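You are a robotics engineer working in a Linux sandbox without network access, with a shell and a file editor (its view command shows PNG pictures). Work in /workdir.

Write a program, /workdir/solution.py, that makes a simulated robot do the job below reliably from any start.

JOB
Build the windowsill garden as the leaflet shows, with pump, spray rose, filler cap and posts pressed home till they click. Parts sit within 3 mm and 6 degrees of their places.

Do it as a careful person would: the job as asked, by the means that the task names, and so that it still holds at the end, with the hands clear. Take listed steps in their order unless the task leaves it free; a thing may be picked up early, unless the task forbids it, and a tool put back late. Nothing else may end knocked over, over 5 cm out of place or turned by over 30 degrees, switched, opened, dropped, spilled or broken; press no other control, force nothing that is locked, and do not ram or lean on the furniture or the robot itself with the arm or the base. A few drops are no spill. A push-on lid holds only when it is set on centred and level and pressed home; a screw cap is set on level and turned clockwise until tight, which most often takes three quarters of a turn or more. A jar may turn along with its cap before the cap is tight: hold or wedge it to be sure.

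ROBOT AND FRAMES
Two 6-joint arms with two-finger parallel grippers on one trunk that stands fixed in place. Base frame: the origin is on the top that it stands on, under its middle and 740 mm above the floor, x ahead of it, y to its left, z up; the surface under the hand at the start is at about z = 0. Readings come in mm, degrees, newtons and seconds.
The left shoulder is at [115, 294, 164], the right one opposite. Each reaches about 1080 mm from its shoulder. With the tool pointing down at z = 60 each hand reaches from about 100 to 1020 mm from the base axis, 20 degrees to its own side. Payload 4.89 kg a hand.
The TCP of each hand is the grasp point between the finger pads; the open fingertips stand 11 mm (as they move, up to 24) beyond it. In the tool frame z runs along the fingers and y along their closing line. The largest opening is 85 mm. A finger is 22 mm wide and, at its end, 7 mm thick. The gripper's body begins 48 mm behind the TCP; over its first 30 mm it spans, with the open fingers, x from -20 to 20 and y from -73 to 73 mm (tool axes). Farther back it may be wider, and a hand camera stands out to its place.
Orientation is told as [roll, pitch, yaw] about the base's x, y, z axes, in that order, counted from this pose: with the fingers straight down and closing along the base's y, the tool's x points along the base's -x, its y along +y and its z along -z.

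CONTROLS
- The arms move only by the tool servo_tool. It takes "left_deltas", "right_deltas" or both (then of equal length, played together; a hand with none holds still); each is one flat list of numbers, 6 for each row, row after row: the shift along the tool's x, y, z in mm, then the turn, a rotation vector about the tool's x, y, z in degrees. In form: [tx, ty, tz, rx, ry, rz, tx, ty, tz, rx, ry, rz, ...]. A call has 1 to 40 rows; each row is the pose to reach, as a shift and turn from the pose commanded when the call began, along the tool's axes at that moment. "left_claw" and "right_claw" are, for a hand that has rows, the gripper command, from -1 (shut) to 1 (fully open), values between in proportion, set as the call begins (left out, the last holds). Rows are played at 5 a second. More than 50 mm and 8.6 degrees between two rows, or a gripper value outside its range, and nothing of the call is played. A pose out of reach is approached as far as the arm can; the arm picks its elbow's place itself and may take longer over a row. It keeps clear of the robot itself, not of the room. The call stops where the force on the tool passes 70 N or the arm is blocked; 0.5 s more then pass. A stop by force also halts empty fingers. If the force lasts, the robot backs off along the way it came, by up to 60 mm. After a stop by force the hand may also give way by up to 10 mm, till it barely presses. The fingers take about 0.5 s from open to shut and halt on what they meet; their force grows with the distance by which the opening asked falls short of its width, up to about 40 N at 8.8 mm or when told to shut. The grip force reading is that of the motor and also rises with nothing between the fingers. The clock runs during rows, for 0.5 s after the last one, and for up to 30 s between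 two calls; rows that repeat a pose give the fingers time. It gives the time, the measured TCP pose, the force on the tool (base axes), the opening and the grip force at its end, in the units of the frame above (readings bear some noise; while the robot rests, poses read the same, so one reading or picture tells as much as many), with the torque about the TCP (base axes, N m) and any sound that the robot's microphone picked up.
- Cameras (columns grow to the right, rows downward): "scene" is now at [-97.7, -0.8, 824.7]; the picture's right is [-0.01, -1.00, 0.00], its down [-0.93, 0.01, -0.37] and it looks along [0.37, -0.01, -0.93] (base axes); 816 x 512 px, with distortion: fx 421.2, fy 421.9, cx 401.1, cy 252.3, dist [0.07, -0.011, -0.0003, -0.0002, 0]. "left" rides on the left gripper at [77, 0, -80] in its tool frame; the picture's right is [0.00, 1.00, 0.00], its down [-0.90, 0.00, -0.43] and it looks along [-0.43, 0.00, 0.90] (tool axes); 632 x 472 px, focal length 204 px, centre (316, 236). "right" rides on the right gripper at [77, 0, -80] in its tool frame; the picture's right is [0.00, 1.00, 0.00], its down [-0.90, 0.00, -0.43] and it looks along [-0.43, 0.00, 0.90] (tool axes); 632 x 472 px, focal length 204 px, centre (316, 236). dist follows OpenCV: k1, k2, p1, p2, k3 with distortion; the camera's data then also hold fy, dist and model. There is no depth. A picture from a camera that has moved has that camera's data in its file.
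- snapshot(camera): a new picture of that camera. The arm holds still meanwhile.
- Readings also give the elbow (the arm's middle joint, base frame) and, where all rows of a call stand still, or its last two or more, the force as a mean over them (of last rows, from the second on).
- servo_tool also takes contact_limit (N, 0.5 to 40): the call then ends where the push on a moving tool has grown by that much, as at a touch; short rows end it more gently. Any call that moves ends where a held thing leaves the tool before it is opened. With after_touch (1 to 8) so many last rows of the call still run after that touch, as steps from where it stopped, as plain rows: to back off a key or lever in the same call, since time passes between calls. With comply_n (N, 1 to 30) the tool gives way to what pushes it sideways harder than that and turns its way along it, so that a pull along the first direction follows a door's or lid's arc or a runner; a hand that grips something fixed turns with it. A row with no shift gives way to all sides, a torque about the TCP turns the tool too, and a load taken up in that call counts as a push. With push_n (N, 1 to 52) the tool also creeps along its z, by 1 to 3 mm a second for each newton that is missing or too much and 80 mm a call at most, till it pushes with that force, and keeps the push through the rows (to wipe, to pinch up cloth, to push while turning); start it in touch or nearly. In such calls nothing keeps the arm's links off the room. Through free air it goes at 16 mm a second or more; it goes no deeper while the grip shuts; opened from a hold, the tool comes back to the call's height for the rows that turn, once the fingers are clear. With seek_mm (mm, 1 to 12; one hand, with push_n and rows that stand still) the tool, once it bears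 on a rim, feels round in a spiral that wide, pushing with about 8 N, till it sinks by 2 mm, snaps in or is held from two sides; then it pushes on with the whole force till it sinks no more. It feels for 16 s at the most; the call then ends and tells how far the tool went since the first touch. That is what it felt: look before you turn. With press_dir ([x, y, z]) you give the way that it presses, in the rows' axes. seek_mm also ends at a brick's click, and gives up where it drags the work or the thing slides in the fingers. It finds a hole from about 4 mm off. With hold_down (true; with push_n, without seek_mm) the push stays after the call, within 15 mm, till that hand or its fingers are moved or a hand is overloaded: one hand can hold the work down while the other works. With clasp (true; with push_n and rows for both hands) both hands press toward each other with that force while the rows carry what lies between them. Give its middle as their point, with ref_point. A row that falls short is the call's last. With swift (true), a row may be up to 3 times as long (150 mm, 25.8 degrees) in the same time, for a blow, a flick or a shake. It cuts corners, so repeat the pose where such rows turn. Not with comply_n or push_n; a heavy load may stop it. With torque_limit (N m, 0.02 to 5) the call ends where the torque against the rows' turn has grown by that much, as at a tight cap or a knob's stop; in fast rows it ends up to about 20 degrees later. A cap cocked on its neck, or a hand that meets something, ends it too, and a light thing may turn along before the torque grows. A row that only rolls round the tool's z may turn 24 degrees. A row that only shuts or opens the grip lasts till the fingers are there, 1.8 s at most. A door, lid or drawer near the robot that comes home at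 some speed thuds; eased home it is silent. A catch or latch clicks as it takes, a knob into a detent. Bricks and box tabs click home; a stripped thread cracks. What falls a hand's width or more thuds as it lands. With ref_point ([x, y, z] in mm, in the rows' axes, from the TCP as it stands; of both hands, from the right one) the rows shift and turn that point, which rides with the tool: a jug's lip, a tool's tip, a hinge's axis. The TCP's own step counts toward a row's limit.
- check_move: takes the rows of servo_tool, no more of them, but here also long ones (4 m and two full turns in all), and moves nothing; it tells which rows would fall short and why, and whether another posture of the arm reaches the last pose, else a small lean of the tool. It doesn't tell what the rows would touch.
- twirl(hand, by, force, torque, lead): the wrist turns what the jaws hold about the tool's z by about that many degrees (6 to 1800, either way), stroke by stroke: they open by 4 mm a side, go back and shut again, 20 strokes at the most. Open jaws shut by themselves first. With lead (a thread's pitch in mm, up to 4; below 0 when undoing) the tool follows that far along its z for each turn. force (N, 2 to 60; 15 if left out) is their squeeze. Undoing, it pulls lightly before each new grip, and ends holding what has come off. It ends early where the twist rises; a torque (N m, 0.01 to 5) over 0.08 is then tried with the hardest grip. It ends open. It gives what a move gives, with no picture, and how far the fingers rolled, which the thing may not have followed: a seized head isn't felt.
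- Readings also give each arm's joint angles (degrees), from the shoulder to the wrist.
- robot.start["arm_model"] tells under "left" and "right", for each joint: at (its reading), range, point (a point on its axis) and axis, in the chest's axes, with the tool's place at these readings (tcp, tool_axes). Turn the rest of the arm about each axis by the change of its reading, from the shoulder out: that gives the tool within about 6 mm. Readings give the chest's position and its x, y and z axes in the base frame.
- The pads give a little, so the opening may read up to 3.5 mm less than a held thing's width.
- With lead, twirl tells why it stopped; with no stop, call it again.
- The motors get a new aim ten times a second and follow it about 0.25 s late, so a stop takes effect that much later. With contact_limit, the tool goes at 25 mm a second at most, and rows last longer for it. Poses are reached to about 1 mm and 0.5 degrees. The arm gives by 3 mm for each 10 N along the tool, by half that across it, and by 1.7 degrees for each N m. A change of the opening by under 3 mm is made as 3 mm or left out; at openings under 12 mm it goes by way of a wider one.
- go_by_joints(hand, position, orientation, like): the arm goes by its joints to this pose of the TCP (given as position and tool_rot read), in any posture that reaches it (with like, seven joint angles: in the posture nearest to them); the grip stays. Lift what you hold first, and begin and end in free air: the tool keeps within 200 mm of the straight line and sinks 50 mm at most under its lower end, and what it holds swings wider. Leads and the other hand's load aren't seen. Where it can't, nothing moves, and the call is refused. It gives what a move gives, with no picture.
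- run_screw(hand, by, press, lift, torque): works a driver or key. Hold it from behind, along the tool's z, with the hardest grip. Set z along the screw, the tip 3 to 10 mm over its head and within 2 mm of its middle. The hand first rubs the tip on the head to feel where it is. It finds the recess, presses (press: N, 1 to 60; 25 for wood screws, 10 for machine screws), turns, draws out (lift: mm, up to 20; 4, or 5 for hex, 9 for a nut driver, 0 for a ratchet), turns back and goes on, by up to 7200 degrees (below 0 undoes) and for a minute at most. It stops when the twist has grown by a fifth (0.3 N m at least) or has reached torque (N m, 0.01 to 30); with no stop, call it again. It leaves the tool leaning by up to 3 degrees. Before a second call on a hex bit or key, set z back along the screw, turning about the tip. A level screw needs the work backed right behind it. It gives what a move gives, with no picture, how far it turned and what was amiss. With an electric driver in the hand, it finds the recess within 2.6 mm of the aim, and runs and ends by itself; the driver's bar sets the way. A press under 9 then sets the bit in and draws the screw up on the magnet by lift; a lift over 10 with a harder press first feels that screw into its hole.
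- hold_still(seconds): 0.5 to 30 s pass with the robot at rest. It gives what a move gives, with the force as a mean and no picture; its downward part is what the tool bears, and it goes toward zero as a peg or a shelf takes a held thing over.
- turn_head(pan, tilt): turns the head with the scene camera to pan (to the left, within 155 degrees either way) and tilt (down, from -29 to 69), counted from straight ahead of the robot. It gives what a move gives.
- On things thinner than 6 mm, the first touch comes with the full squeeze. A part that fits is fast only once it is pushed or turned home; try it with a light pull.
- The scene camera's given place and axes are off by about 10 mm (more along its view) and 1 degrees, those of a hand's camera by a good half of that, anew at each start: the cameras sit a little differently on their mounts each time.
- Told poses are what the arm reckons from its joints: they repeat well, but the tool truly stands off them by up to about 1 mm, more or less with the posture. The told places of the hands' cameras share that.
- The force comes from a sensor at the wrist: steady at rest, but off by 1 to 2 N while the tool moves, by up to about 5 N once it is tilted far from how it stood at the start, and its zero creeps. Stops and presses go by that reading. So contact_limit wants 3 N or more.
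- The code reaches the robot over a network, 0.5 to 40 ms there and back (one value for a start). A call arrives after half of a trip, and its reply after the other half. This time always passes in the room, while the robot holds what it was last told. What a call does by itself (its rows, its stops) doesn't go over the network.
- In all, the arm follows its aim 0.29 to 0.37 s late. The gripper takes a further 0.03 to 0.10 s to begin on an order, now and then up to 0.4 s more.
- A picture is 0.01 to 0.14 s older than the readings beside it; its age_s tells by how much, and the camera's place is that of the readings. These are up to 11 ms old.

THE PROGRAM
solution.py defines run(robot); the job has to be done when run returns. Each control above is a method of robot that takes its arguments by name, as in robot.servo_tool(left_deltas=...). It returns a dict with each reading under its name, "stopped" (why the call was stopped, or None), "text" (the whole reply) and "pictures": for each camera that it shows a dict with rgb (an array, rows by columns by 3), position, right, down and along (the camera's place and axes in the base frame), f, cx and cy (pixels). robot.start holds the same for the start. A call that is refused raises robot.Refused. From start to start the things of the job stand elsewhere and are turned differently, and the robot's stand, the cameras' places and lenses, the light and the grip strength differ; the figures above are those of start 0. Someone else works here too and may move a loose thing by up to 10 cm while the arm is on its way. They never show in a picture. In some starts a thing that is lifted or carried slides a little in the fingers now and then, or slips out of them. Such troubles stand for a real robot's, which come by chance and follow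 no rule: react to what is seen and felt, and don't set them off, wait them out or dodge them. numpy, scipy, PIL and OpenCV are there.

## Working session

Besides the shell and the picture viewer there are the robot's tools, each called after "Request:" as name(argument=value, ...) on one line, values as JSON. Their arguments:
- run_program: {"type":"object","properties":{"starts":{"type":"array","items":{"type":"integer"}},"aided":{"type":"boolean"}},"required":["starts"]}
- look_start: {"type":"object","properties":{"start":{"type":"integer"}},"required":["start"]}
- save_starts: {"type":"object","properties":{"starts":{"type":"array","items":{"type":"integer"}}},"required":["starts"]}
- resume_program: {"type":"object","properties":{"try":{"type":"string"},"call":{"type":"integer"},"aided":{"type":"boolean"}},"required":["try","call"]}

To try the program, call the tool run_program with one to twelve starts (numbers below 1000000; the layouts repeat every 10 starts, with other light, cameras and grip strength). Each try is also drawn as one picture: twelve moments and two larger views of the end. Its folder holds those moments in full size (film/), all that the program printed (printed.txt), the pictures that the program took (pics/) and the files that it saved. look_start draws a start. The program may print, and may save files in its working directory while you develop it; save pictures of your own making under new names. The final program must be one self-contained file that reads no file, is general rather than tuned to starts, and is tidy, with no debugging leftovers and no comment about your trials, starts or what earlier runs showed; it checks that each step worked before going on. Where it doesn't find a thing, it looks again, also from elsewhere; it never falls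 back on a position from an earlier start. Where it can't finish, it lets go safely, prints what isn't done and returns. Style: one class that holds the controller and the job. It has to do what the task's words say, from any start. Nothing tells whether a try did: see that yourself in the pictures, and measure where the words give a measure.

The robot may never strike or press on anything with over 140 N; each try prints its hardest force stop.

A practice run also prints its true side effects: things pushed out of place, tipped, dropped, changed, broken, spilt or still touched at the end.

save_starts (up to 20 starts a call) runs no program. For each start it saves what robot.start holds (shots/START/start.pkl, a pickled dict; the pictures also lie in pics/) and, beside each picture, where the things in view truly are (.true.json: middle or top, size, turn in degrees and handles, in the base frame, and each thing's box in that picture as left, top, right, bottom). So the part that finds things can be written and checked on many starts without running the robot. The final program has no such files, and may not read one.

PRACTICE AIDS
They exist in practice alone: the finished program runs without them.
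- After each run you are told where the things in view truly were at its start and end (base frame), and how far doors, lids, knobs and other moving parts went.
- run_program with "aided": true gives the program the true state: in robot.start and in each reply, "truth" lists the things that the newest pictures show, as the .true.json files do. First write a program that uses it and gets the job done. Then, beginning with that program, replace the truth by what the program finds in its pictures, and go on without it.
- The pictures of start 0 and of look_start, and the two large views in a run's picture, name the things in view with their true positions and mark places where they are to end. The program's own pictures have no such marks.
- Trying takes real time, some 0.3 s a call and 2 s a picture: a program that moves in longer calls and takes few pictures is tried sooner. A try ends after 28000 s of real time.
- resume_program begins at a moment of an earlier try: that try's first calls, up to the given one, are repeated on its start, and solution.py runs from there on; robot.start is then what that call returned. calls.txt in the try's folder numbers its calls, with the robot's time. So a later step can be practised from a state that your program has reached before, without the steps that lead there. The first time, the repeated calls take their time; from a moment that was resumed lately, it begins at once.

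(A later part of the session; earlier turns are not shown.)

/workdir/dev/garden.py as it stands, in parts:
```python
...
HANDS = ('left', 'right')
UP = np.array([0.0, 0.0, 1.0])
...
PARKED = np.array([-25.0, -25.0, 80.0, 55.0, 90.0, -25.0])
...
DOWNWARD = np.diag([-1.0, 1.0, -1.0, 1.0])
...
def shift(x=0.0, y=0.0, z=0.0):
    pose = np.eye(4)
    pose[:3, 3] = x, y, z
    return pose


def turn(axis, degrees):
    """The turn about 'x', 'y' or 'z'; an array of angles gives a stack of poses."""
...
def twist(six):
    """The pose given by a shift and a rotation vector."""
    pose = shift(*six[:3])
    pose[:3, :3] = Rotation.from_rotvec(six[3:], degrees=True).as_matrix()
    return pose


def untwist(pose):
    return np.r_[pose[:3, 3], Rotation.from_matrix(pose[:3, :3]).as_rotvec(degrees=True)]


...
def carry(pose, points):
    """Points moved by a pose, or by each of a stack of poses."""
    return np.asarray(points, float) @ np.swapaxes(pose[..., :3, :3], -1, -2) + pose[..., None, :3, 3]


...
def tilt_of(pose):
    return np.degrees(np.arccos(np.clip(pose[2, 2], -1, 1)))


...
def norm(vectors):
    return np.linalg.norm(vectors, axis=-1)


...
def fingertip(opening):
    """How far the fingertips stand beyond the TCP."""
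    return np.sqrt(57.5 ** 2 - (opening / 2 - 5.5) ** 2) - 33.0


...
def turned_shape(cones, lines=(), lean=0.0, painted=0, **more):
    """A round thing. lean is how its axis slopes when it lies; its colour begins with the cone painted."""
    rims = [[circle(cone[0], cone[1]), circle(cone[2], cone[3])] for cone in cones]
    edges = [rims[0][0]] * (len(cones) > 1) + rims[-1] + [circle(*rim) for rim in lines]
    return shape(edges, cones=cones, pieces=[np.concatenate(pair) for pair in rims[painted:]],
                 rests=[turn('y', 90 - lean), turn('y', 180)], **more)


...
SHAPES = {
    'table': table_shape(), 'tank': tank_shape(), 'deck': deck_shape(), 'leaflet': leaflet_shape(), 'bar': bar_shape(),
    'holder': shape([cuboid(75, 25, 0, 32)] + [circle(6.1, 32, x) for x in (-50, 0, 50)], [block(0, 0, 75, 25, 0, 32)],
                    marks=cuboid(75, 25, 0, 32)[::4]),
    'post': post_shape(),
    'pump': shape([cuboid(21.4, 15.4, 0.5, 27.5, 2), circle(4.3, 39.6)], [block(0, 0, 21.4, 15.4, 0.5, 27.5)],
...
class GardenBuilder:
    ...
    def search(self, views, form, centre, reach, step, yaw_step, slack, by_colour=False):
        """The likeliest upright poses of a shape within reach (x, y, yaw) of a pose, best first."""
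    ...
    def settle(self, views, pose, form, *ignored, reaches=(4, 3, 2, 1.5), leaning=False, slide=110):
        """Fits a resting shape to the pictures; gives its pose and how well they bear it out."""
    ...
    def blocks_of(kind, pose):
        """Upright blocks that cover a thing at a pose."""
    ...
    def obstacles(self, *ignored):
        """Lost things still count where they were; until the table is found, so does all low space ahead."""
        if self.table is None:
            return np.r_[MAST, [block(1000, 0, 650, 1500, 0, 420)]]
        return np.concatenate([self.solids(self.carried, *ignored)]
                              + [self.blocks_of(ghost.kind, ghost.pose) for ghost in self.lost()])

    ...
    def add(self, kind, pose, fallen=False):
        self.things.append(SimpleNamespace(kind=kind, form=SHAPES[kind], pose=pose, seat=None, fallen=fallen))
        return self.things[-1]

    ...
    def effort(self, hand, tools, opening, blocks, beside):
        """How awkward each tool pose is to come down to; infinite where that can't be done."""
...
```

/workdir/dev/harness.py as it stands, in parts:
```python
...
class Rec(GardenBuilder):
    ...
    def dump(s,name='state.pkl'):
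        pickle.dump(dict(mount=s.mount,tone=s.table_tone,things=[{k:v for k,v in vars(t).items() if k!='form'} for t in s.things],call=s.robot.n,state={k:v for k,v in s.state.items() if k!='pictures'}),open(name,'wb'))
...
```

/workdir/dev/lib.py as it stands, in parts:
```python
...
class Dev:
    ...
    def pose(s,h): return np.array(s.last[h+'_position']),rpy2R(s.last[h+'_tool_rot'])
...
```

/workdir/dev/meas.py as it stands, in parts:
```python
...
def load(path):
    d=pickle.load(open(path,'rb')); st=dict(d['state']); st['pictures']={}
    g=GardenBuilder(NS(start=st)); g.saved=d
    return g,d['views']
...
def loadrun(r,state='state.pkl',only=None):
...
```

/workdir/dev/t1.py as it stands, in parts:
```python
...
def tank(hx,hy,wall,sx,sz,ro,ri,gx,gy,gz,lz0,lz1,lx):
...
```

View /workdir/dev/m1.png

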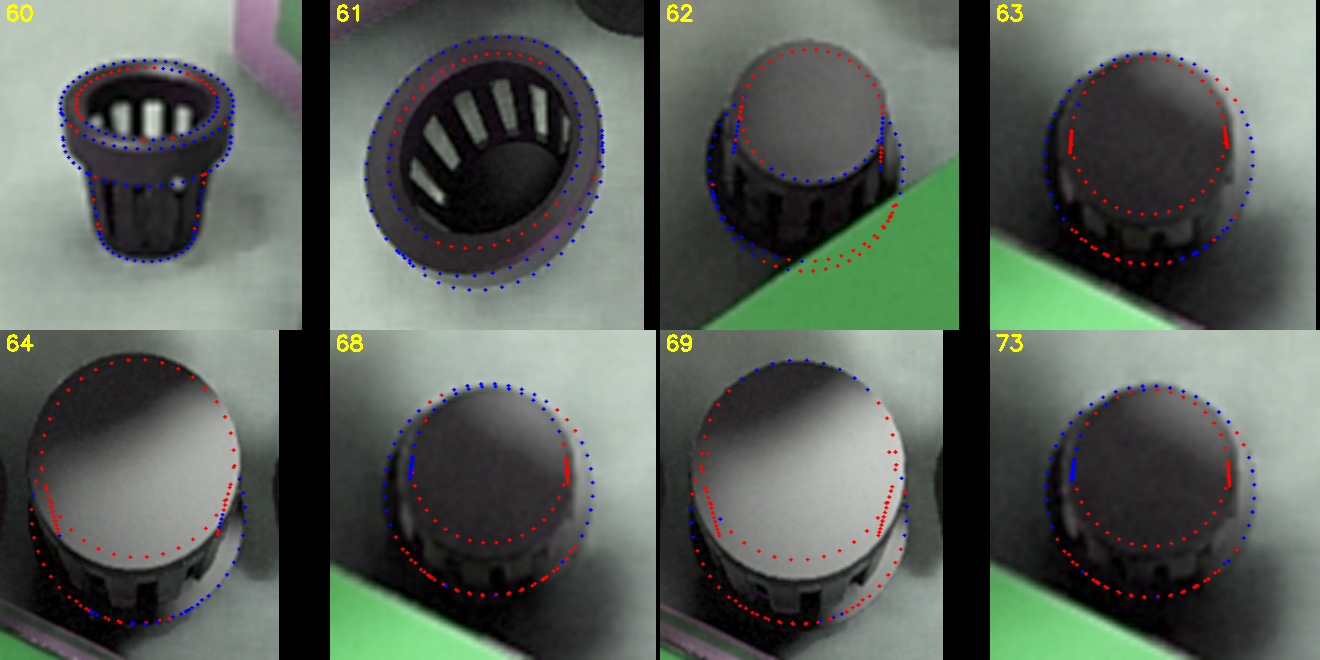

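```bash
cd /workdir; cat src/07_shapes.py; grep -n "basket" -A4 src/08_parts.py | head -60; grep -n "^PRESENT" src/*.py; awk '/def match_edges/,/def fit/' src/40_vision.py
```

```text
def circle(radius, z, x=0.0, y=0.0, start=0.0, end=360.0):
    """Points along an arc, each with its direction."""
    count = int(np.clip(radius * (end - start) / 150, (end - start) / 20, 48))
    angle = np.radians(start + (np.arange(count) + 0.5) / count * (end - start))
    cos, sin = np.cos(angle), np.sin(angle)
    return np.c_[x + radius * cos, y + radius * sin, z + 0 * cos, -sin, cos, 0 * cos]


def line(start, end):
    """Points along a straight edge, each with its direction."""
    start, span = np.array(start, float), np.subtract(end, start)
    count = int(np.clip(norm(span) / 3, 3, 30))
    along = (np.arange(count)[:, None] + 0.5) / count
    return np.c_[start + along * span, np.tile(span / norm(span), (count, 1))]


def rectangle(half_x, half_y, z, corner=1.0, x=0.0, y=0.0):
    """The straight parts of a level rectangle."""
    a, b = half_x - corner, half_y - corner
    edges = [line([x - a, y + side * half_y, z], [x + a, y + side * half_y, z]) for side in (-1, 1)]
    edges += [line([x + side * half_x, y - b, z], [x + side * half_x, y + b, z]) for side in (-1, 1)]
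    return np.concatenate(edges)


def cuboid(half_x, half_y, bottom, top, corner=1.0):
    uprights = [line([a * half_x, b * half_y, bottom + corner], [a * half_x, b * half_y, top - corner])
                for a in (-1, 1) for b in (-1, 1)]
    return np.concatenate([rectangle(half_x, half_y, z, corner) for z in (bottom, top)] + uprights)


def rolled(angles, half_x, y, z):
    return np.concatenate([turn('x', angles) @ shift(half_x, side * y, -z) for side in (-1, 1)])


def colour_of(form, pose):
    """Bare metal has a colour only as it lies and mirrors the light from above."""
    return None if form.colour == 'metal' and abs(pose[2, 2]) > 0.9 else form.colour


def shape(edges, blocks=(), cones=(), **more):
    """A thing as it stands upright on the origin.

    edges are its sharp edges, blocks fill it, cones are its round sides (radius and z, below and above).
    pieces span the convex parts that have its colour, marks are the edges by which it is searched for, ends those
    that place a long thing lengthwise, and rests are the turns that lay it down in the ways it can rest.
    rolls are poses of a long thing in which one of its edges runs from the origin along x.
    A hollow thing hides none of its edges.
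    """
    blocks = list(blocks)
    for low_radius, bottom, high_radius, top in cones:
        slices = int(abs(high_radius - low_radius) / 1.5) + 1
        radii, levels = np.linspace(low_radius, high_radius, slices + 1), np.linspace(bottom, top, slices + 1)
        blocks += [drum(min(radii[k:k + 2]), levels[k], levels[k + 1]) for k in range(slices)]
    edges = np.concatenate(edges)
    form = SimpleNamespace(edges=edges, blocks=np.array(blocks, float), cones=cones, hollow=False, colour=None,
                           pieces=[edges], marks=edges, ends=(), rolls=(), rests=[], count=1, round=bool(cones))
    vars(form).update(more)
    form.pieces = [piece[:, :3] for piece in form.pieces]
    form.paint = np.concatenate(form.pieces)
    form.middle, form.lengthwise = form.paint.mean(0), np.eye(3)[np.ptp(form.paint, axis=0).argmax()]
    hull = np.r_[edges[:, :3], form.paint]
    form.stances = [np.eye(4)] + [shift(*-carry(rest, [form.middle])[0, :2], -carry(rest, hull)[:, 2].min()) @ rest
                                  for rest in form.rests]
    sides = [line(turn('z', angle)[:3, :3] @ [cone[0], 0, cone[1]],
                  turn('z', angle)[:3, :3] @ [cone[2], 0, cone[3]])[:, :3]
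             for cone in cones for angle in (0, 120, 240)]
    hull, form.skin = np.concatenate([hull] + sides), hull[:1]
    while len(form.skin) < 48:
        form.skin = np.r_[form.skin, hull[None, norm(hull[:, None] - form.skin).min(1).argmax()]]
    return form
82:    'basket': turned_shape([(15, 0, 18.5, 33.7), (24.25, 33.7, 24.25, 45.5)], [(19.9, 45.5)], 15,
83-                           colour='black', count=4),
84-    'pod': turned_shape([(13.3, 0, 16.7, 52.4)], lean=3.7, colour='brown', count=4, blocks=[drum(10, 52, 64)]),
85-    'dome': turned_shape([(27.6, 0, 27.6, 43)], count=4)}
86-# For parts that look much the same when they are turned over or round: that turn, and the marks that tell it.
--
96:SMALL_PARTS = ('rose', 'dipstick', 'cap', 'pod', 'basket', 'pump', 'dome')
97:RIVALS = {'pump': 'basket', 'basket': 'pump', 'cap': 'pod'}  # parts of much the same colour
98-
99-# How each part is taken, the best way first: its width there, the middle of the grip (x, z), how far the fingertips
100-# reach past that, and the part's axis along which the fingers close (None for a round part).
101-GRIPS = {'pump': [(32, 0, 17, 7, 1), (44, 0, 17, 7, 0), (39.6, 0, 20, 7, 2)],
--
106:         'basket': [(48.5, 0, 40, 3.5, None), (46, 0, 23, 17, 2)],
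107-         'pod': [(33, 0, 50, 4, None), (30, 0, 22, 4, None)],
108-         'dome': [(55, 0, 32, 10, None), (43, 0, 21.5, 0, 2)],
109-         'post': [(13.8, 0, 128, 14, None), (13.8, 0, 80, 4, None), (13.8, 0, 25, 4, None)],
110-         'bar': [(38, x, 9, 6, 1) for x in (0, -35, 35)]}
--
112:SQUEEZE = {'pod': 3.0, 'dome': 3.5, 'basket': 4.0}  # how far under its width a frail part is gripped
113-# How far each part goes into its seat, and how much of that may be left when it first bears.
114:ENTRY = {'pump': (6, 2.3), 'rose': (12, 8), 'deck': (7, 2.3), 'cap': (9, 5), 'dipstick': (55, 50), 'basket': (34, 25),
115-         'pod': (43, 35), 'dome': (12, 4), 'post': (POST_FOOT, 20), 'bar': (16, 3)}
116-LONG_PARTS = ('deck', 'bar')  # they hide their seats, and swing in the fingers when one end bears
117-CLICKING = ('pump', 'rose', 'cap', 'post')
118:LOOSE_FITS = ('basket', 'pod', 'dome')  # their seats don't centre them
119-SYMMETRY = {'pump': 180, 'bar': 180, 'deck': 360}
120-
121-# Ranges of red over green and of blue over both, as logarithms of ratios to the table's.
122-COLOURS = {'blue': [(-3, 0.1), (0.3, 3)], 'green': [(-3, -0.2), (-1, 0.0)], 'red': [(0.6, 3), (-3, 0)],
--
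133:            (('basket', 'deck', -34), ('pod', 'basket', -31), ('dome', 'basket', 0)) for x, y in POD_PLACES]
134-         + [('post', 'tank', (x, 0, 50 - POST_FOOT)) for x in (-153, 153)] + [('bar', 'tank', (0, 0, 172))])
    def match_edges(self, view, pose, form, reach, blocks=()):
        """Looks across each visible edge of a shape for the nearest strong edge in the picture."""
        offsets = np.arange(-reach - 1.5, reach + 1.6, 0.5)
        edges, pixels, across, strength = self.cross_edges(view, pose, form, offsets, blocks)
        before, here, after = strength[:, :-2], strength[:, 1:-1], strength[:, 2:]
        merit = np.where((here >= before) & (here > after), here / (here + 0.08), 0)
        merit = merit * np.exp(-0.5 * (offsets[2:-2] / (0.6 * reach + 0.3)) ** 2)
        rows, best = np.arange(len(edges)), merit.argmax(1)
        before, here, after = before[rows, best], here[rows, best], after[rows, best]
        found = offsets[2:-2][best] + 0.25 * (after - before) / np.maximum(2 * here - before - after, 1e-6)
        weight = np.where(merit[rows, best] > 0, here ** 2 / (here ** 2 + 0.025 ** 2), 0)
        found = np.where(weight > 0, found, 0)
        return SimpleNamespace(view=view, edges=edges, pixels=pixels + across * found[:, None], across=across,
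                               weight=weight, offset=found)

    def trace(self, view, thing):
        """A shape made of those edges of a thing that a picture shows, each set just where it is seen."""
        match = self.match_edges(view, thing.pose, thing.form, 2, self.screens(view, thing))
        camera = inverse(thing.pose) @ self.camera(view)
        depth = (match.edges[:, :3] - camera[:3, 3]) @ camera[:3, 2]
        match.edges[:, :3] += (match.across * (match.offset * depth)[:, None] / view.focal) @ camera[:3, :2].T
        return SimpleNamespace(edges=match.edges[match.weight > 0.4], cones=(), hollow=True)

    def misfit(self, match, pose, camera=None, softness=0.6):
        """Weighted pixel distances to the matched edges, with large ones softened."""
        pixels = self.project(match.view, carry(pose, match.edges[:, :3]), camera)
        away = ((pixels - match.pixels) * match.across).sum(1)
        return np.sign(away) * np.sqrt(match.weight * np.log1p((away / softness) ** 2))

    def fit(self, views, pose, form, spread, reaches=(5, 3, 1.5), ignored=(), frame=None):
```

```bash
cd /workdir; grep -n "def turned_shape" -A14 src/08_parts.py; grep -n "PRESENT =" src/*.py; awk '/def visible_edges|def outline|def cross_edges/,/def match_edges/' src/40_vision.py; awk '/def settle/,/def hints/' src/45_detect.py; sed -n 28,60p dev/meas.py
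```

```text
58:def turned_shape(cones, lines=(), lean=0.0, painted=0, **more):
59-    """A round thing. lean is how its axis slopes when it lies; its colour begins with the cone painted."""
60-    rims = [[circle(cone[0], cone[1]), circle(cone[2], cone[3])] for cone in cones]
61-    edges = [rims[0][0]] * (len(cones) > 1) + rims[-1] + [circle(*rim) for rim in lines]
62-    return shape(edges, cones=cones, pieces=[np.concatenate(pair) for pair in rims[painted:]],
63-                 rests=[turn('y', 90 - lean), turn('y', 180)], **more)
64-
65-
66-# Rows of points on the tank's front: below its label, on it and above it.
67-LABEL_ROWS = np.array([[(x, -71, z) for x in range(-90, 91, 20)] for z in (17, 36, 56)])
68-POST_FOOT = 26.0
69-POD_PLACES = [(x, y) for x in (-98, 98) for y in (-33, 33)]
70-SHAPES = {
71-    'table': table_shape(), 'tank': tank_shape(), 'deck': deck_shape(), 'leaflet': leaflet_shape(), 'bar': bar_shape(),
72-    'holder': shape([cuboid(75, 25, 0, 32)] + [circle(6.1, 32, x) for x in (-50, 0, 50)], [block(0, 0, 75, 25, 0, 32)],
    def outline(form, eye):
        """The edges of a shape that can be seen from a point, both in the shape's own frame."""
        edges = [form.edges]
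        for low_radius, bottom, high_radius, top in form.cones:
            slope = (high_radius - low_radius) / (top - bottom)
            cosine = (low_radius + slope * (eye[2] - bottom)) / max(norm(eye[:2]), 1e-6)
            if abs(cosine) < 0.9:
                for angle in np.arctan2(eye[1], eye[0]) + np.arccos(cosine) * np.array([-1, 1]):
                    out = np.array([np.cos(angle), np.sin(angle), 0])
                    edges.append(line(low_radius * out + bottom * UP, high_radius * out + top * UP))
        edges = np.concatenate(edges)
        if form.hollow:
            return edges
        rays = eye - edges[:, :3]
        steps = np.r_[np.arange(2.0, 30, 2.0), np.arange(30.0, 150, 3.0)][:, None]
        depth = distance_to_blocks(edges[:, None, :3] + steps * (rays / norm(rays)[:, None])[:, None], form.blocks)
        return edges[depth.min(axis=(1, 2)) > -0.4]

    def in_sight(self, view, points, blocks):
        """Whether points lie in the picture with none of the blocks before them."""
        seen = self.uncovered(view, self.project(view, points))
        if len(blocks) and seen.any():
            eye = self.camera(view)[:3, 3]
            rays = points[seen][:, None] + np.linspace(0.02, 0.9, 28)[:, None] * (eye - points[seen])[:, None]
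            near = distance_to_blocks(rays[::6], blocks).min(axis=(0, 1)) < 40
            if near.any():
                seen[seen] = distance_to_blocks(rays, blocks[near]).min(axis=(1, 2)) > 0.0
        return seen

    def cross_edges(self, view, pose, form, offsets, blocks):
        """The visible edges of a shape, their pixel places and normals, and the picture's slopes across them."""
        edges = self.outline(form, carry(inverse(pose), [self.camera(view)[:3, 3]])[0])
        edges = edges[self.in_sight(view, carry(pose, edges[:, :3]), blocks)]
        pixels = self.project(view, carry(pose, edges[:, :3]))
        along = self.project(view, carry(pose, edges[:, :3] + edges[:, 3:])) - pixels
        along /= np.maximum(norm(along), 1e-6)[:, None]
        across = along[:, ::-1] * [-1, 1]
        places = (pixels[:, None, None] + across[:, None, None] * offsets[:, None, None]
                  + along[:, None, None] * np.array([-1.2, 0, 1.2])[:, None])
        profile = self.sample(self.contrast(view), places).mean(2) / 100
        level = profile[..., 0].mean(1, keepdims=True) + 40
        return edges, pixels, across, norm(profile[:, 2:] - profile[:, :-2]) / level

    def clarity(self, views, pose, form, *ignored):
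        """The share of a shape's edges that stand out from their surroundings, however faint they are."""
        offsets = np.arange(-7, 7.1, 0.5)
        slopes = np.concatenate([self.cross_edges(view, pose, form, offsets, self.screens(view, *ignored))[-1]
                                 for view in views])
        if not len(slopes):
            return 0.0
        near = slopes[:, np.abs(offsets[1:-1]) <= 1].max(1)
        around = np.percentile(slopes[:, np.abs(offsets[1:-1]) >= 2], 60, axis=1)
        return np.clip((near - 1.3 * around) / (0.6 * near + 0.004), 0, 1).sum() / (len(slopes) + 3)

    def match_edges(self, view, pose, form, reach, blocks=()):
    def settle(self, views, pose, form, *ignored, reaches=(4, 3, 2, 1.5), leaning=False, slide=110):
        """Fits a resting shape to the pictures; gives its pose and how well they bear it out."""
        spin = 0 if form.round and abs(pose[2, 2]) > 0.999 else 8
        spread = (5, 5, 5, 10, 10, 10) if leaning else (6, 6, 0, 0, 0, spin)
        pose, support = self.fit(views, pose, form, spread, reaches, ignored, shift(*carry(pose, [form.middle])[0]))
        if len(form.ends):
            # An upright post stands either on top of something or with its whole foot in a hole.
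            upright = not leaning and pose[2, :3] @ form.lengthwise > 0.999
            ways = np.array([0, -POST_FOOT]) if upright else np.arange(-slide, slide + 1)
            poses = pose @ [shift(*way * form.lengthwise) for way in ways]
            lowest, resting = (carry(some, form.skin)[..., 2].min(-1) for some in (poses, pose))
            possible = (lowest > min(resting, 0) - 1 - 2 * leaning) & (leaning | (lowest < resting + 2))
            pose = poses[(self.rate(views, poses, form.ends, 1) - np.abs(ways) / 3000 + possible).argmax()]
            middle = shift(*carry(pose, [form.middle])[0])
            pose, support = self.fit(views, pose, form, spread, reaches[-3:], ignored, middle)
        if colour_of(form, pose) is None:
            return pose, self.clarity(views, pose, form, *ignored)
        return pose, (support + np.mean([self.fill(view, pose, form) for view in views])) / 2

    def likeness(self, view, form, stance, places):
        """For each of some places, how much one picture looks like a shape there."""
        middle, sizes, eye = carry(stance, [form.middle])[0], np.ptp(form.paint, axis=0), self.camera(view)[:3, 3]
        if colour_of(form, stance):
            pixels = self.project(view, places + middle)[:, None]
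            compass = circle(1.0, 0)[::2, :2] * (view.focal[0] / norm(places + middle - eye))[:, None, None]
            inner, outer = (self.sample(self.tint(view, form.colour), pixels + size * compass).mean(1)
                            for size in (0.3 * sizes.min(), 0.9 * min(sizes.max(), 2 * sizes.min())))
            return np.clip(inner - outer, -0.3, 1.5)
        x, y, z = places.T
        if abs(stance[2, 2]) < 0.9:
            return np.max([self.edge_evidence(view, flat_poses(x, y, yaw, z) @ stance, form.edges[::4], 2)[0]
                           for yaw in range(0, 180, 15)], 0) / len(form.edges[::4])
        edges = self.outline(form, np.array([400.0, 0, 500]))[::2]
        poses = flat_poses(x, y, np.degrees(np.arctan2(eye[1] - y, eye[0] - x)), z)
        return self.edge_evidence(view, poses, edges, 1 + (eye[2] < 350))[0] / len(edges)

    def hints(self, views, form, stance, places):
def joint(g,items,hands=(),reaches=(6,4,3,2,1.5,1.5),verbose=True):
    """items: dict(views, pose, make(dims)->form, dims, dsig, spread). Frees camera mounts of hands. dims are linearised numerically."""
    for reach in reaches:
        M=[]
        for it in items:
            d=np.array(it['dims'],float); f=it['make'](*d)
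            for v in it['views']:
                m=g.match_edges(v,it['pose'],f,reach)
                if len(m.points)==0: continue
                eye=carry(inverse(it['pose']),[g.camera(v)[:3,3]])[0]
                def allpts(ff):
                    ff=NS(**vars(ff)); ff.blocks=np.array([drum(1,-900,-899)]); return g.outline(ff,eye)[:,:3]
                A=allpts(f); idx=norm(m.points[:,None]-A[None]).argmin(1); D=[]
                for k in range(len(d)):
                    for eps in (1e-3,-1e-3):
                        e=d.copy(); e[k]+=eps; B=allpts(it['make'](*e))
                        if len(B)==len(A): break
                    D.append((B-A)[idx]/eps if len(B)==len(A) else 0*m.points)
                M.append((it,m,m.points.copy(),np.array(D).reshape(len(d),len(idx),3)))
        def unpack(x):
            k=0; mo={h:g.mount[h] for h in HANDS}; out={}
            for h in hands: mo[h]=g.mount[h]@twist(x[k:k+6]*[10,10,10,1,1,1]); k+=6
            for it in items:
                fr=shift(*it['pose'][:3,3]); n=len(it['dims'])
                out[id(it)]=(fr@twist(x[k:k+6]*it['spread'])@inverse(fr)@it['pose'],x[k+6:k+6+n]*it['dsig']); k+=6+n
            return mo,out
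        def res(x):
            mo,out=unpack(x); r=[x]
            for it,m,P,D in M:
                pose,dd=out[id(it)]; m.points=P+np.tensordot(dd,D,1); r.append(g.misfit(m,pose,m.view.told@mo[m.view.hand],0.3*reach))
            return np.concatenate(r)
        x=least_squares(res,np.zeros(6*len(hands)+sum(6+len(it['dims']) for it in items)),max_nfev=15).x
        mo,out=unpack(x); g.mount=mo
```

```bash
cd /workdir/dev; export OMP_NUM_THREADS=1; grep -n "PRESENT" ../src/0*.py | head -3; cat > t110.py <<'E'
from meas import *
import re
def cases(run):
    out=[]
    for l in open(f'../runs/{run}/log.txt'):
        m=re.search(r'confirm <basket \[([^\]]*)\]> \(v(\d+) v(\d+)\)',l)
        if m: out.append((np.array(m[1].split(),float),int(m[2]),int(m[3])))
    return out
R=[(15,18.5),(15.7,19),(16.3,18.5),(16.3,19.3),(16.3,20),(17,19.5)]
F=[turned_shape([(a,0,b,33.7),(24.25,33.7,24.25,45.5)],[(19.9,45.5)],15,colour='black',count=4) for a,b in R]
print(R)
for run in ('038_start177','038_start179','038_start171'):
    C=cases(run); C=C[:4]+C[10:16] if run.endswith('177') else C[:9]; idx={k for c in C for k in c[1:]}
    g,V=loadrun(run,'state6.pkl',only=lambda v:v.index in idx)
    for p0,a,b in C:
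        v=V[b]; g.mount=v.mount; p=min([p for n,p in v.things if n=='basket'],key=lambda p:norm(p[:3,3]-p0))
        g.things=[t for t in g.things if t.kind in('tank','deck','table')]
        T=[t for t in v.truth or [] if 'basket' in t['name'] and norm(np.array(t['centre'][:2])-p[:2,3])<40]
        s=''
        for f in F:
            q,_=g.settle([V[a],v],p,f); s1=g.settle([V[a]],q,f,reaches=(1.5,))[1]; s2=g.settle([v],q,f,reaches=(1.5,))[1]
            e=norm(carry(q,[[0,0,22.75]])[0,:2]-T[0]['centre'][:2]) if T else -1
            s+=f' | {s1:.2f} {s2:.2f} {e:4.1f}'
        print(run[-3:],b,f'tilt{tilt_of(p):4.0f}',s)
E
time python3 t110.py
```

```text
../src/00_head.py:33:SURE, PRESENT, FAINT = 0.6, 0.42, 0.35
[(15, 18.5), (15.7, 19), (16.3, 18.5), (16.3, 19.3), (16.3, 20), (17, 19.5)]
177 45 tilt   0  | 0.83 0.76  1.1 | 0.85 0.77  1.1 | 0.85 0.77  1.1 | 0.85 0.77  1.1 | 0.85 0.78  1.1 | 0.84 0.77  1.1
177 51 tilt   0  | 0.85 0.75  1.1 | 0.86 0.75  1.1 | 0.87 0.76  1.2 | 0.87 0.76  1.2 | 0.87 0.77  1.2 | 0.86 0.76  1.2
177 58 tilt   0  | 0.84 0.75  1.1 | 0.85 0.78  1.1 | 0.86 0.80  1.2 | 0.86 0.80  1.2 | 0.86 0.80  1.1 | 0.86 0.79  1.2
177 64 tilt 180  | 0.55 0.30 -1.0 | 0.62 0.42 -1.0 | 0.66 0.62 -1.0 | 0.67 0.60 -1.0 | 0.68 0.60 -1.0 | 0.70 0.51 -1.0
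177 99 tilt 180  | 0.52 0.28 -1.0 | 0.63 0.37 -1.0 | 0.68 0.54 -1.0 | 0.69 0.52 -1.0 | 0.69 0.53 -1.0 | 0.69 0.53 -1.0
177 104 tilt 180  | 0.52 0.29 -1.0 | 0.62 0.30 -1.0 | 0.73 0.53 -1.0 | 0.72 0.52 -1.0 | 0.71 0.52 -1.0 | 0.74 0.58 -1.0
177 109 tilt 180  | 0.46 0.28 -1.0 | 0.61 0.39 -1.0 | 0.67 0.55 -1.0 | 0.67 0.55 -1.0 | 0.69 0.55 -1.0 | 0.71 0.57 -1.0
177 111 tilt   0  | 0.80 0.56 -1.0 | 0.81 0.59 -1.0 | 0.81 0.60 -1.0 | 0.80 0.59 -1.0 | 0.80 0.59 -1.0 | 0.80 0.60 -1.0
177 117 tilt   0  | 0.82 0.59 -1.0 | 0.83 0.62 -1.0 | 0.83 0.63 -1.0 | 0.83 0.62 -1.0 | 0.83 0.62 -1.0 | 0.82 0.62 -1.0
177 124 tilt   0  | 0.78 0.63 -1.0 | 0.79 0.72 -1.0 | 0.79 0.71 -1.0 | 0.79 0.74 -1.0 | 0.80 0.74 -1.0 | 0.79 0.72 -1.0
179 52 tilt   0  | 0.83 0.80  0.3 | 0.82 0.82  0.3 | 0.83 0.82  0.3 | 0.83 0.82  0.3 | 0.83 0.82  0.3 | 0.83 0.80  0.3
179 59 tilt   0  | 0.81 0.78  0.9 | 0.81 0.81  0.9 | 0.81 0.82  0.8 | 0.81 0.82  0.8 | 0.81 0.83  0.8 | 0.82 0.82  0.8
179 66 tilt   0  | 0.86 0.80  1.1 | 0.86 0.82  1.1 | 0.87 0.83  1.1 | 0.87 0.83  1.1 | 0.87 0.83  1.1 | 0.87 0.82  1.0
179 72 tilt   0  | 0.86 0.81  0.7 | 0.87 0.83  0.7 | 0.87 0.84  0.7 | 0.87 0.84  0.7 | 0.87 0.84  0.7 | 0.87 0.83  0.8
179 79 tilt   0  | 0.81 0.78  1.1 | 0.82 0.80  0.9 | 0.81 0.82  0.8 | 0.81 0.82  0.8 | 0.81 0.83  0.8 | 0.81 0.83  0.9
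179 85 tilt 180  | 0.82 0.60  0.4 | 0.90 0.62  0.4 | 0.90 0.70  0.3 | 0.88 0.67  0.1 | 0.87 0.68  0.3 | 0.89 0.69  0.3
179 92 tilt  75  | 0.78 0.79  0.3 | 0.78 0.79  0.4 | 0.79 0.80  0.3 | 0.80 0.80  0.5 | 0.81 0.81  0.6 | 0.81 0.84  0.4
179 96 tilt   0  | 0.80 0.80  0.6 | 0.81 0.82  0.6 | 0.81 0.83  0.6 | 0.81 0.83  0.5 | 0.81 0.83  0.5 | 0.81 0.80  0.6
171 58 tilt   0  | 0.85 0.81  0.7 | 0.86 0.81  0.7 | 0.86 0.82  0.8 | 0.86 0.82  0.8 | 0.86 0.83  0.8 | 0.86 0.83  0.8
171 64 tilt   0  | 0.86 0.82  0.5 | 0.86 0.82  0.5 | 0.87 0.83  0.6 | 0.87 0.83  0.6 | 0.87 0.83  0.6 | 0.86 0.83  0.6
171 71 tilt   0  | 0.82 0.80  0.4 | 0.82 0.82  0.4 | 0.83 0.82  0.4 | 0.83 0.82  0.4 | 0.83 0.82  0.4 | 0.82 0.81  0.4
171 77 tilt   0  | 0.83 0.74  0.1 | 0.83 0.73  0.1 | 0.79 0.73  0.1 | 0.79 0.73  0.1 | 0.80 0.73  0.1 | 0.77 0.73  0.1
171 84 tilt   0  | 0.86 0.76  1.3 | 0.87 0.80  1.3 | 0.87 0.80  1.4 | 0.87 0.80  1.4 | 0.87 0.80  1.4 | 0.87 0.79  1.4
171 90 tilt  75  | 0.79 0.83  1.2 | 0.83 0.83  0.8 | 0.84 0.83  0.8 | 0.84 0.83  0.8 | 0.85 0.83  0.8 | 0.85 0.83  0.8
171 94 tilt   0  | 0.86 0.74  0.9 | 0.87 0.78  0.9 | 0.87 0.79  0.9 | 0.87 0.79  1.0 | 0.87 0.78  1.0 | 0.87 0.78  1.0
171 101 tilt   0  | 0.81 0.78  1.0 | 0.83 0.81  0.9 | 0.83 0.82  1.1 | 0.83 0.83  1.1 | 0.83 0.84  1.1 | 0.81 0.83  1.3
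171 107 tilt   0  | 0.81 0.78  0.7 | 0.82 0.81  0.7 | 0.82 0.82  0.9 | 0.82 0.82  0.9 | 0.82 0.83  0.9 | 0.81 0.83  1.0
real	0m13.449s
user	0m13.036s
sys	0m0.184s
```

```bash
cd /workdir/dev; awk -v s="STEP 3 " 'index($0,s){p=1;print;next} /STEP /{p=0} p' ../runs/038_start173/log.txt | grep -E "^\[(20[3-9]|21[0-2]|22[5-9]|23[0-2]) " | cut -c1-170; grep -A12 -E "^# (209|210|211) " ../runs/038_start173/replies.txt | grep -E "^#|right_position|right_ft_force|rot|heard|stop" | cut -c1-200; grep -h "push_on.* 0 \[" ../runs/*/log.txt | grep -v "> inf" | wc -l; for f in ../runs/*/log.txt; do grep -A14 -E "push_on.* 0 \[.*-> -?[0-9]" $f | grep -E "push_on|NOTE found" | sed -E "s/  +/ /g; s/^/${f:8:12} /" | cut -c1-130; done | head -50
```

```text
[203 t434]         play r 3 0 {} err [-0.36 -0.89 -0.1 ] F [-0.15  0.06 -0.64] gap 0.0 32.1  
[204 t438]         play r 13 None {} err [-1.53 -1.54 -0.  ] F [ 0.1   0.07 -0.09] gap 0.0 32.4  
[206 t438]           fit cap (v47) moved [-0.15 -0.38  0.  ] [0. 0. 0.] sup 0.82
[206 t438]         confirm <cap [ 704.  -115.8    0. ]> (v47) -> True
[208 t446]           play r 29 None {'contact_limit': 4} err [ 0.72 -0.06  5.8 ] F [-0.03 -0.11  0.97] gap 0.0 30.3 ): the force on the tool changed by as much as 
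[209 t447]           play r 3 None {} err [0.11 0.4  2.39] F [-0.33  0.29  4.47] gap 0.0 30.2  
[209 t447]         lower right [ 709.58 -110.94   41.5    66.24 -159.14    3.85] 5 -> 1.70
[209 t447]         press right 0 36.50 -> None
[212 t451]       push_on right <cap [ 704.  -115.8    0. ]> 0 [30.1 26.4  0. ] -> 1.70
[212 t451]       lose <cap [ 704.  -115.8    0. ]> -> None
[212 t451]     drag <cap [ 704.  -115.8    0. ]> -> None
[212 t451]           in_seats () cap -> ()
[212 t451]         find_small arr(46049, 3) (cap) True 0.00 -> ()
[226 t490]           fit cap (v51) moved [0.47 0.21 0.  ] [0. 0. 0.] sup 0.88
[226 t490]         confirm <cap [ 703.4 -114.1    0. ]> (v51) -> True
[228 t497]           play r 29 None {'contact_limit': 4} err [0.47 0.33 5.  ] F [0.11 0.05 1.28] gap 0.0 32.2 ): the force on the tool changed by as much as 
[229 t498]           play r 3 None {} err [-0.16  0.02  2.18] F [ 1.51 -0.65  3.98] gap 0.0 32.3  
[229 t498]         lower right [ 709.53 -110.03   41.5   -73.76 -159.27   10.48] 5 -> 0.60
[229 t498]         press right 0 36.50 -> None
[232 t502]       push_on right <cap [ 703.4 -114.1    0. ]> 0 [33.3 22.2  0. ] -> 0.60
[232 t502]       lose <cap [ 703.4 -114.1    0. ]> -> None
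[232 t502]     drag <cap [ 703.4 -114.1    0. ]> -> None
[232 t502]           in_seats () cap -> ()
[232 t502]         find_small arr(46049, 3) (cap) True 0.00 -> ()
# 209 servo_tool {'right_deltas': (3, [-0.2986, -0.019, 2.1796, 0.0, -0.0, -0.0])} 
left_tool_rot: [0.1, 0.2, 0.0]
right_position: [710.4, -110.6, 43.2]
right_tool_rot: [0.5, 7.7, 45.1]
right_ft_force: [-0.6, 0.8, 4.3]
# 210 servo_tool {'right_deltas': (4, [-38.9976, -2.6038, -9.4024, 0.0, -0.0, -0.0])} 
left_tool_rot: [0.1, 0.2, 0.0]
right_position: [739.3, -84.5, 44.2]
right_tool_rot: [0.6, 8.0, 45.1]
right_ft_force: [-0.8, 0.3, 0.1]
# 211 servo_tool {'right_deltas': (3, [1.5962, 0.6136, -8.241, -0.0356, 0.1821, -0.1357])} 
left_tool_rot: [0.1, 0.2, 0.0]
right_position: [739.0, -84.6, 53.0]
right_tool_rot: [0.6, 8.0, 45.1]
right_ft_force: [0.1, 0.3, -1.0]
15
038_start173 [212 t451] push_on right <cap [ 704. -115.8 0. ]> 0 [30.1 26.4 0. ] -> 1.70
038_start173 [222 t479] NOTE found cap [ 703. -114. 9.] tilt0
038_start173 [232 t502] push_on right <cap [ 703.4 -114.1 0. ]> 0 [33.3 22.2 0. ] -> 0.60
038_start173 [242 t536] NOTE found cap [ 702. -111. 9.] tilt0
038_start173 [252 t559] push_on right <cap [ 701.9 -111. 0. ]> 0 [33.3 22.2 0. ] -> 1.60
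038_start173 [261 t582] NOTE found cap [ 704. -114. 9.] tilt0
038_start173 [271 t606] push_on right <cap [ 704.6 -114.1 0. ]> 0 [33.3 22.2 0. ] -> 1.20
038_start173 [280 t630] NOTE found cap [ 701. -116. 9.] tilt180
038_start173 [290 t654] push_on right <cap [ 700.9 -116. 0. ]> 0 [33.3 22.2 0. ] -> 1.20sed: -e expression #1, char 27: unknown option to 's'
sed: -e expression #1, char 27: unknown option to 's'
sed: -e expression #1, char 27: unknown option to 's'
sed: -e expression #1, char 27: unknown option to 's'
sed: -e expression #1, char 27: unknown option to 's'
sed: -e expression #1, char 27: unknown option to 's'
sed: -e expression #1, char 27: unknown option to 's'
sed: -e expression #1, char 27: unknown option to 's'
sed: -e expression #1, char 29: unknown option to 's'
sed: -e expression #1, char 27: unknown option to 's'
sed: -e expression #1, char 29: unknown option to 's'
sed: -e expression #1, char 29: unknown option to 's'
sed: -e expression #1, char 29: unknown option to 's'
sed: -e expression #1, char 29: unknown option to 's'
sed: -e expression #1, char 29: unknown option to 's'
sed: -e expression #1, char 29: unknown option to 's'
sed: -e expression #1, char 29: unknown option to 's'
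sed: -e expression #1, char 29: unknown option to 's'
sed: -e expression #1, char 27: unknown option to 's'
sed: -e expression #1, char 29: unknown option to 's'
sed: -e expression #1, char 29: unknown option to 's'
sed: -e expression #1, char 29: unknown option to 's'
sed: -e expression #1, char 29: unknown option to 's'
sed: -e expression #1, char 29: unknown option to 's'
sed: -e expression #1, char 29: unknown option to 's'
sed: -e expression #1, char 29: unknown option to 's'
sed: -e expression #1, char 29: unknown option to 's'
sed: -e expression #1, char 29: unknown option to 's'
sed: -e expression #1, char 29: unknown option to 's'
sed: -e expression #1, char 29: unknown option to 's'
sed: -e expression #1, char 29: unknown option to 's'
sed: -e expression #1, char 29: unknown option to 's'
sed: -e expression #1, char 29: unknown option to 's'
sed: -e expression #1, char 29: unknown option to 's'
sed: -e expression #1, char 29: unknown option to 's'
sed: -e expression #1, char 29: unknown option to 's'
sed: -e expression #1, char 29: unknown option to 's'
sed: -e expression #1, char 29: unknown option to 's'
sed: -e expression #1, char 29: unknown option to 's'
sed: -e expression #1, char 29: unknown option to 's'
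sed: -e expression #1, char 29: unknown option to 's'
sed: -e expression #1, char 29: unknown option to 's'
sed: -e expression #1, char 29: unknown option to 's'
sed: -e expression #1, char 29: unknown option to 's'
sed: -e expression #1, char 29: unknown option to 's'
sed: -e expression #1, char 29: unknown option to 's'
sed: -e expression #1, char 29: unknown option to 's'
sed: -e expression #1, char 29: unknown option to 's'
sed: -e expression #1, char 29: unknown option to 's'
sed: -e expression #1, char 29: unknown option to 's'
sed: -e expression #1, char 29: unknown option to 's'
sed: -e expression #1, char 29: unknown option to 's'
sed: -e expression #1, char 29: unknown option to 's'
sed: -e expression #1, char 29: unknown option to 's'
sed: -e expression #1, char 29: unknown option to 's'
sed: -e expression #1, char 29: unknown option to 's'
sed: -e expression #1, char 29: unknown option to 's'
sed: -e expression #1, char 29: unknown option to 's'
sed: -e expression #1, char 29: unknown option to 's'
sed: -e expression #1, char 29: unknown option to 's'
sed: -e expression #1, char 29: unknown option to 's'
sed: -e expression #1, char 29: unknown option to 's'
sed: -e expression #1, char 29: unknown option to 's'
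sed: -e expression #1, char 29: unknown option to 's'
sed: -e expression #1, char 29: unknown option to 's'
sed: -e expression #1, char 29: unknown option to 's'
```

```bash
cd /workdir/runs; grep -A16 -E "push_on.* 0 \[.*-> -?[0-9]" 0[0-3][0-79]*/log.txt 038_start17[179]/log.txt 2>/dev/null | grep -E "push_on|NOTE found" | sed -E "s/  +/ /g; s,/log.txt,," | cut -c1-130 | head -30; cd ../dev; cat > t111.py <<'E'
from meas import *
import harness
for run,st,kind,place in (('038_start171','state.pkl','pod',(1067,-50)),('038_start173','state9.pkl','basket',(1050,-60)),('038_start173','state5.pkl','cap',(704,-115))):
    import os
    g,V=loadrun(run,st,only=lambda v:False)
    P=[p for v in V for n,p in v.things if n==kind and norm(carry(p,[SHAPES[kind].middle])[0,:2]-place)<15 and (kind=='cap' or tilt_of(p)>30)]
    print(run,kind,len(P),[ (t.kind,t.pose[:2,3].round().tolist()) for t in g.things if norm(t.pose[:2,3]-place)<260], untwist(g.tank.pose).round())
    pickle.dump(P[0],open(f'/tmp/p_{kind}.pkl','wb')); print(untwist(P[0]).round(),P[0][:3,2].round(2))
E
python3 t111.py
```

```text
025_start70:[191 t404] push_on left <basket [476.8 515. 47.1]> 0 [39.9 2.6 0. ] -> -2.28
025_start70-[200 t436] NOTE found basket [500. 517. 15.] tilt180 true[500.0, 517.0, 23.0]t180
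025_start70:[328 t701] push_on left <pod [507.4 331. 13.2]> 0 [-12.9 37.9 0. ] -> -0.18
025_start70-[337 t720] NOTE found pod [497. 371. 15.] tilt86 true[497.0, 373.0, 15.0]t87
025_start70:[452 t976] push_on left <dome [376.2 181.7 72.9]> 0 [-26.4 30.1 0. ] -> -0.39
025_start71:[267 t590] push_on left <basket [816.9 24.1 0. ]> 0 [39.2 7.8 0. ] -> -3.74
025_start71-[276 t618] NOTE found basket [828. 29. 30.] tilt0 true[828.0, 29.0, 23.0]t0
025_start71:[535 t1229] push_on right <dome [551.2 -4.8 0. ]> 0 [39.9 2.6 0. ] -> -1.04
025_start71-[545 t1252] NOTE found dome [583. -3. 22.] tilt0 true[585.0, -4.0, 22.0]t0
025_start71:[630 t1400] push_on right <post [ 338.9 -164.6 -3. ]> 0 [-35.9 17.7 0. ] -> 6.86
025_start71-[640 t1425] NOTE found post [ 261. -127. 7.] tilt90
025_start73:[349 t803] push_on right <pod [776.8 -67.9 0. ]> 0 [30.1 26.4 0. ] -> -0.74
025_start73-[358 t824] NOTE found pod [798. -50. 30.] tilt0 true[799.0, -50.0, 32.0]t0
025_start77:[233 t495] push_on right <pod [787.8 -53.5 13.2]> 0 [39.2 7.8 0. ] -> -0.08
025_start77-[243 t518] NOTE found pod [797. -25. 15.] tilt86 true[796.0, -24.0, 15.0]t87
027_start94:[1011 t1725] push_on right <post [ 98.2 -152.4 -109. ]> 0 [-22.2 33.3 0. ] -> -3.74
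027_start94:[1293 t2827] push_on right <post [ 136. -126.3 -110. ]> 0 [ 22.2 -33.3 0. ] -> -3.24
038_start171 pod 11 [] [ 517. -182.   -0.    0.    0.  174.]
[1064.  -19.   13.   63.   69.  -67.] [ 0.1  -0.99  0.06]
038_start173 basket 8 [('rose', [878.0, 36.0]), ('pod', [911.0, -131.0]), ('pod', [844.0, -139.0])] [ 538. -140.   -1.    0.    0.  179.]
[1033.  -45.   15.   30.   71.  -39.] [ 0.67 -0.7   0.26]
038_start173 cap 13 [('tank', [539.0, -140.0]), ('deck', [539.0, -140.0]), ('table', [542.0, -11.0]), ('leaflet', [869.0, -266.0]), ('rose', [880.0, 38.0]), ('pod', [911.0, -131.0]), ('pod', [844.0, -139.0]), ('pod', [643.0, 58.0]), ('basket', [774.0, 103.0])] [ 539. -140.   -0.    0.    0.  179.]
[ 704. -116.    0.    0.    0.    0.] [0. 0. 1.]
```

```bash
cd /workdir/dev; export OMP_NUM_THREADS=1; cat > t112.py <<'E'
from meas import *
for run,st,kind in (('038_start171','state.pkl','pod'),('038_start173','state9.pkl','basket'),('038_start173','state5.pkl','cap')):
    g,V=loadrun(run,st,only=lambda v:False); p=pickle.load(open(f'/tmp/p_{kind}.pkl','rb')); g.add(kind,p,True); thing=g.things[-1]; thing.pose=p
    middle=carry(p,[thing.form.middle])[0]
    drawn=np.array([30,26,0.]) if kind=='cap' else np.array([-40.,0,0])
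    rims = carry(thing.pose, thing.form.edges[:, :3])
    top = shift(*rims[rims[:, 2] > rims[:, 2].max() - 1, :2].mean(0), g.blocks_of(thing.kind, thing.pose)[:, 7].max())
    print(kind,top[:3,3].round(1),rims[:,2].max().round(1))
    for hand in HANDS:
        tools = turn('z', np.arange(0, 360, 15)) @ DOWNWARD @ shift(z=-fingertip(0)); s=''
        for ahead,lean in ((0,0),(-.2,.2),(-.1,.2),(0,.2),(.1,.2),(-.2,.4),(-.3,.6),(-.3,.8),(-.3,1),(-.3,1.25)):
            c=sum(g.effort(hand,shift(*d)@top@twist(np.r_[drawn*ahead,np.cross(UP,drawn)*lean])@tools,0,g.obstacles(thing),PARKED) for d in (0*drawn,drawn))/2
            s+=f' | {ahead},{lean}: {np.isfinite(c).sum()} {c.min():.0f}'
        print(' ',hand,s)
E
python3 t112.py; grep -n "def postures" -A32 ../src/20_arm.py
```

```text
pod [1068.6  -70.4   32.1] 33.2
  left  | 0,0: 0 inf | -0.2,0.2: 0 inf | -0.1,0.2: 0 inf | 0,0.2: 0 inf | 0.1,0.2: 0 inf | -0.2,0.4: 0 inf | -0.3,0.6: 0 inf | -0.3,0.8: 0 inf | -0.3,1: 0 inf | -0.3,1.25: 0 inf
  right  | 0,0: 0 inf | -0.2,0.2: 0 inf | -0.1,0.2: 0 inf | 0,0.2: 0 inf | 0.1,0.2: 0 inf | -0.2,0.4: 0 inf | -0.3,0.6: 0 inf | -0.3,0.8: 0 inf | -0.3,1: 0 inf | -0.3,1.25: 0 inf
basket [1059.   -71.9   49.9] 49.8
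  left  | 0,0: 0 inf | -0.2,0.2: 0 inf | -0.1,0.2: 0 inf | 0,0.2: 0 inf | 0.1,0.2: 0 inf | -0.2,0.4: 0 inf | -0.3,0.6: 0 inf | -0.3,0.8: 0 inf | -0.3,1: 0 inf | -0.3,1.25: 0 inf
  right  | 0,0: 0 inf | -0.2,0.2: 0 inf | -0.1,0.2: 0 inf | 0,0.2: 0 inf | 0.1,0.2: 0 inf | -0.2,0.4: 0 inf | -0.3,0.6: 0 inf | -0.3,0.8: 0 inf | -0.3,1: 0 inf | -0.3,1.25: 21 6
cap [ 704.1 -115.8   17.5] 17.5
  left  | 0,0: 6 4 | -0.2,0.2: 0 inf | -0.1,0.2: 2 7 | 0,0.2: 13 3 | 0.1,0.2: 21 3 | -0.2,0.4: 0 inf | -0.3,0.6: 0 inf | -0.3,0.8: 0 inf | -0.3,1: 0 inf | -0.3,1.25: 0 inf
  right  | 0,0: 5 4 | -0.2,0.2: 0 inf | -0.1,0.2: 2 6 | 0,0.2: 13 3 | 0.1,0.2: 21 3 | -0.2,0.4: 0 inf | -0.3,0.6: 0 inf | -0.3,0.8: 0 inf | -0.3,1: 0 inf | -0.3,1.25: 0 inf
19:    def postures(self, hand, poses):
20-        """The joint angles that put the tool at each pose; NaN where it is out of reach."""
21-        side = self.mirror(hand)
22-        poses = side @ np.reshape(poses, (-1, 4, 4)) @ side
23-        centre = poses[:, :3, 3] - HAND_LENGTH * poses[:, :3, 2] - SHOULDER
24-        with np.errstate(invalid='ignore'):
25-            radial = np.sqrt(centre[:, 0] ** 2 + centre[:, 1] ** 2 - WRIST_SIDE ** 2)
26-            pan = np.degrees(np.arctan2(centre[:, 1], centre[:, 0]) - np.arctan2(WRIST_SIDE, radial))
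27-            rest = turn('z', -pan) @ poses @ DOWNWARD
28-            pitch = np.arctan2(rest[:, 0, 2], rest[:, 2, 2])
29-            out, up = radial - WRIST_LINK * np.cos(pitch), centre[:, 2] + WRIST_LINK * np.sin(pitch)
30-            elbow = np.arccos((out ** 2 + up ** 2 - UPPER_ARM ** 2 - FOREARM ** 2) / (2 * UPPER_ARM * FOREARM))
31-            lift = np.arctan2(out, up) - np.arctan2(FOREARM * np.sin(elbow), UPPER_ARM + FOREARM * np.cos(elbow))
32-            joints = np.degrees(np.stack([np.radians(wrap(pan)), lift, elbow, lift + elbow - pitch,
33-                                          np.arccos(np.clip(-rest[:, 1, 2], -1, 1)),
34-                                          -np.arctan2(rest[:, 1, 0], rest[:, 1, 1])], 1))
35-            joints[~((joints >= JOINT_LOW) & (joints <= JOINT_HIGH)).all(1) | (radial < 40)] = np.nan
36-        return joints
37-
38-    @staticmethod
39-    def hand_balls(opening):
40-        """Balls that cover the fingers, the gripper's body and the camera, in the tool frame."""
41-        tip, inner = fingertip(opening), opening / 2
42-        finger = np.r_[balls([-7.5, inner + 3.5, tip - 3.5], [7.5, inner + 3.5, tip - 3.5], 3.8, 3),
43-                       balls([-4.5, inner + 6.5, tip - 13], [-4.5, inner + 6.5, tip - 35], 7, 3),
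44-                       balls([4.5, inner + 6.5, tip - 13], [4.5, inner + 6.5, tip - 35], 7, 3),
45-                       [[0, inner + 16, tip - 54, 16], [0, 52, -72, 21], [0, 18, -72, 24]]]
46-        body = np.r_[balls([0, 0, -115], [0, 0, -185], 42, 3),
47-                     [[-42, 0, -105, 28], [81, 0, -100, 22], [52, 0, -114, 14]]]
48-        return np.r_[finger, finger * [1, -1, 1, 1], body]
49-
50-    def arm_balls(self, hand, joints, opening=FULL_OPENING):
51-        """Centres and radii of the balls that cover shoulder, upper arm, forearm, wrist and hand."""
```

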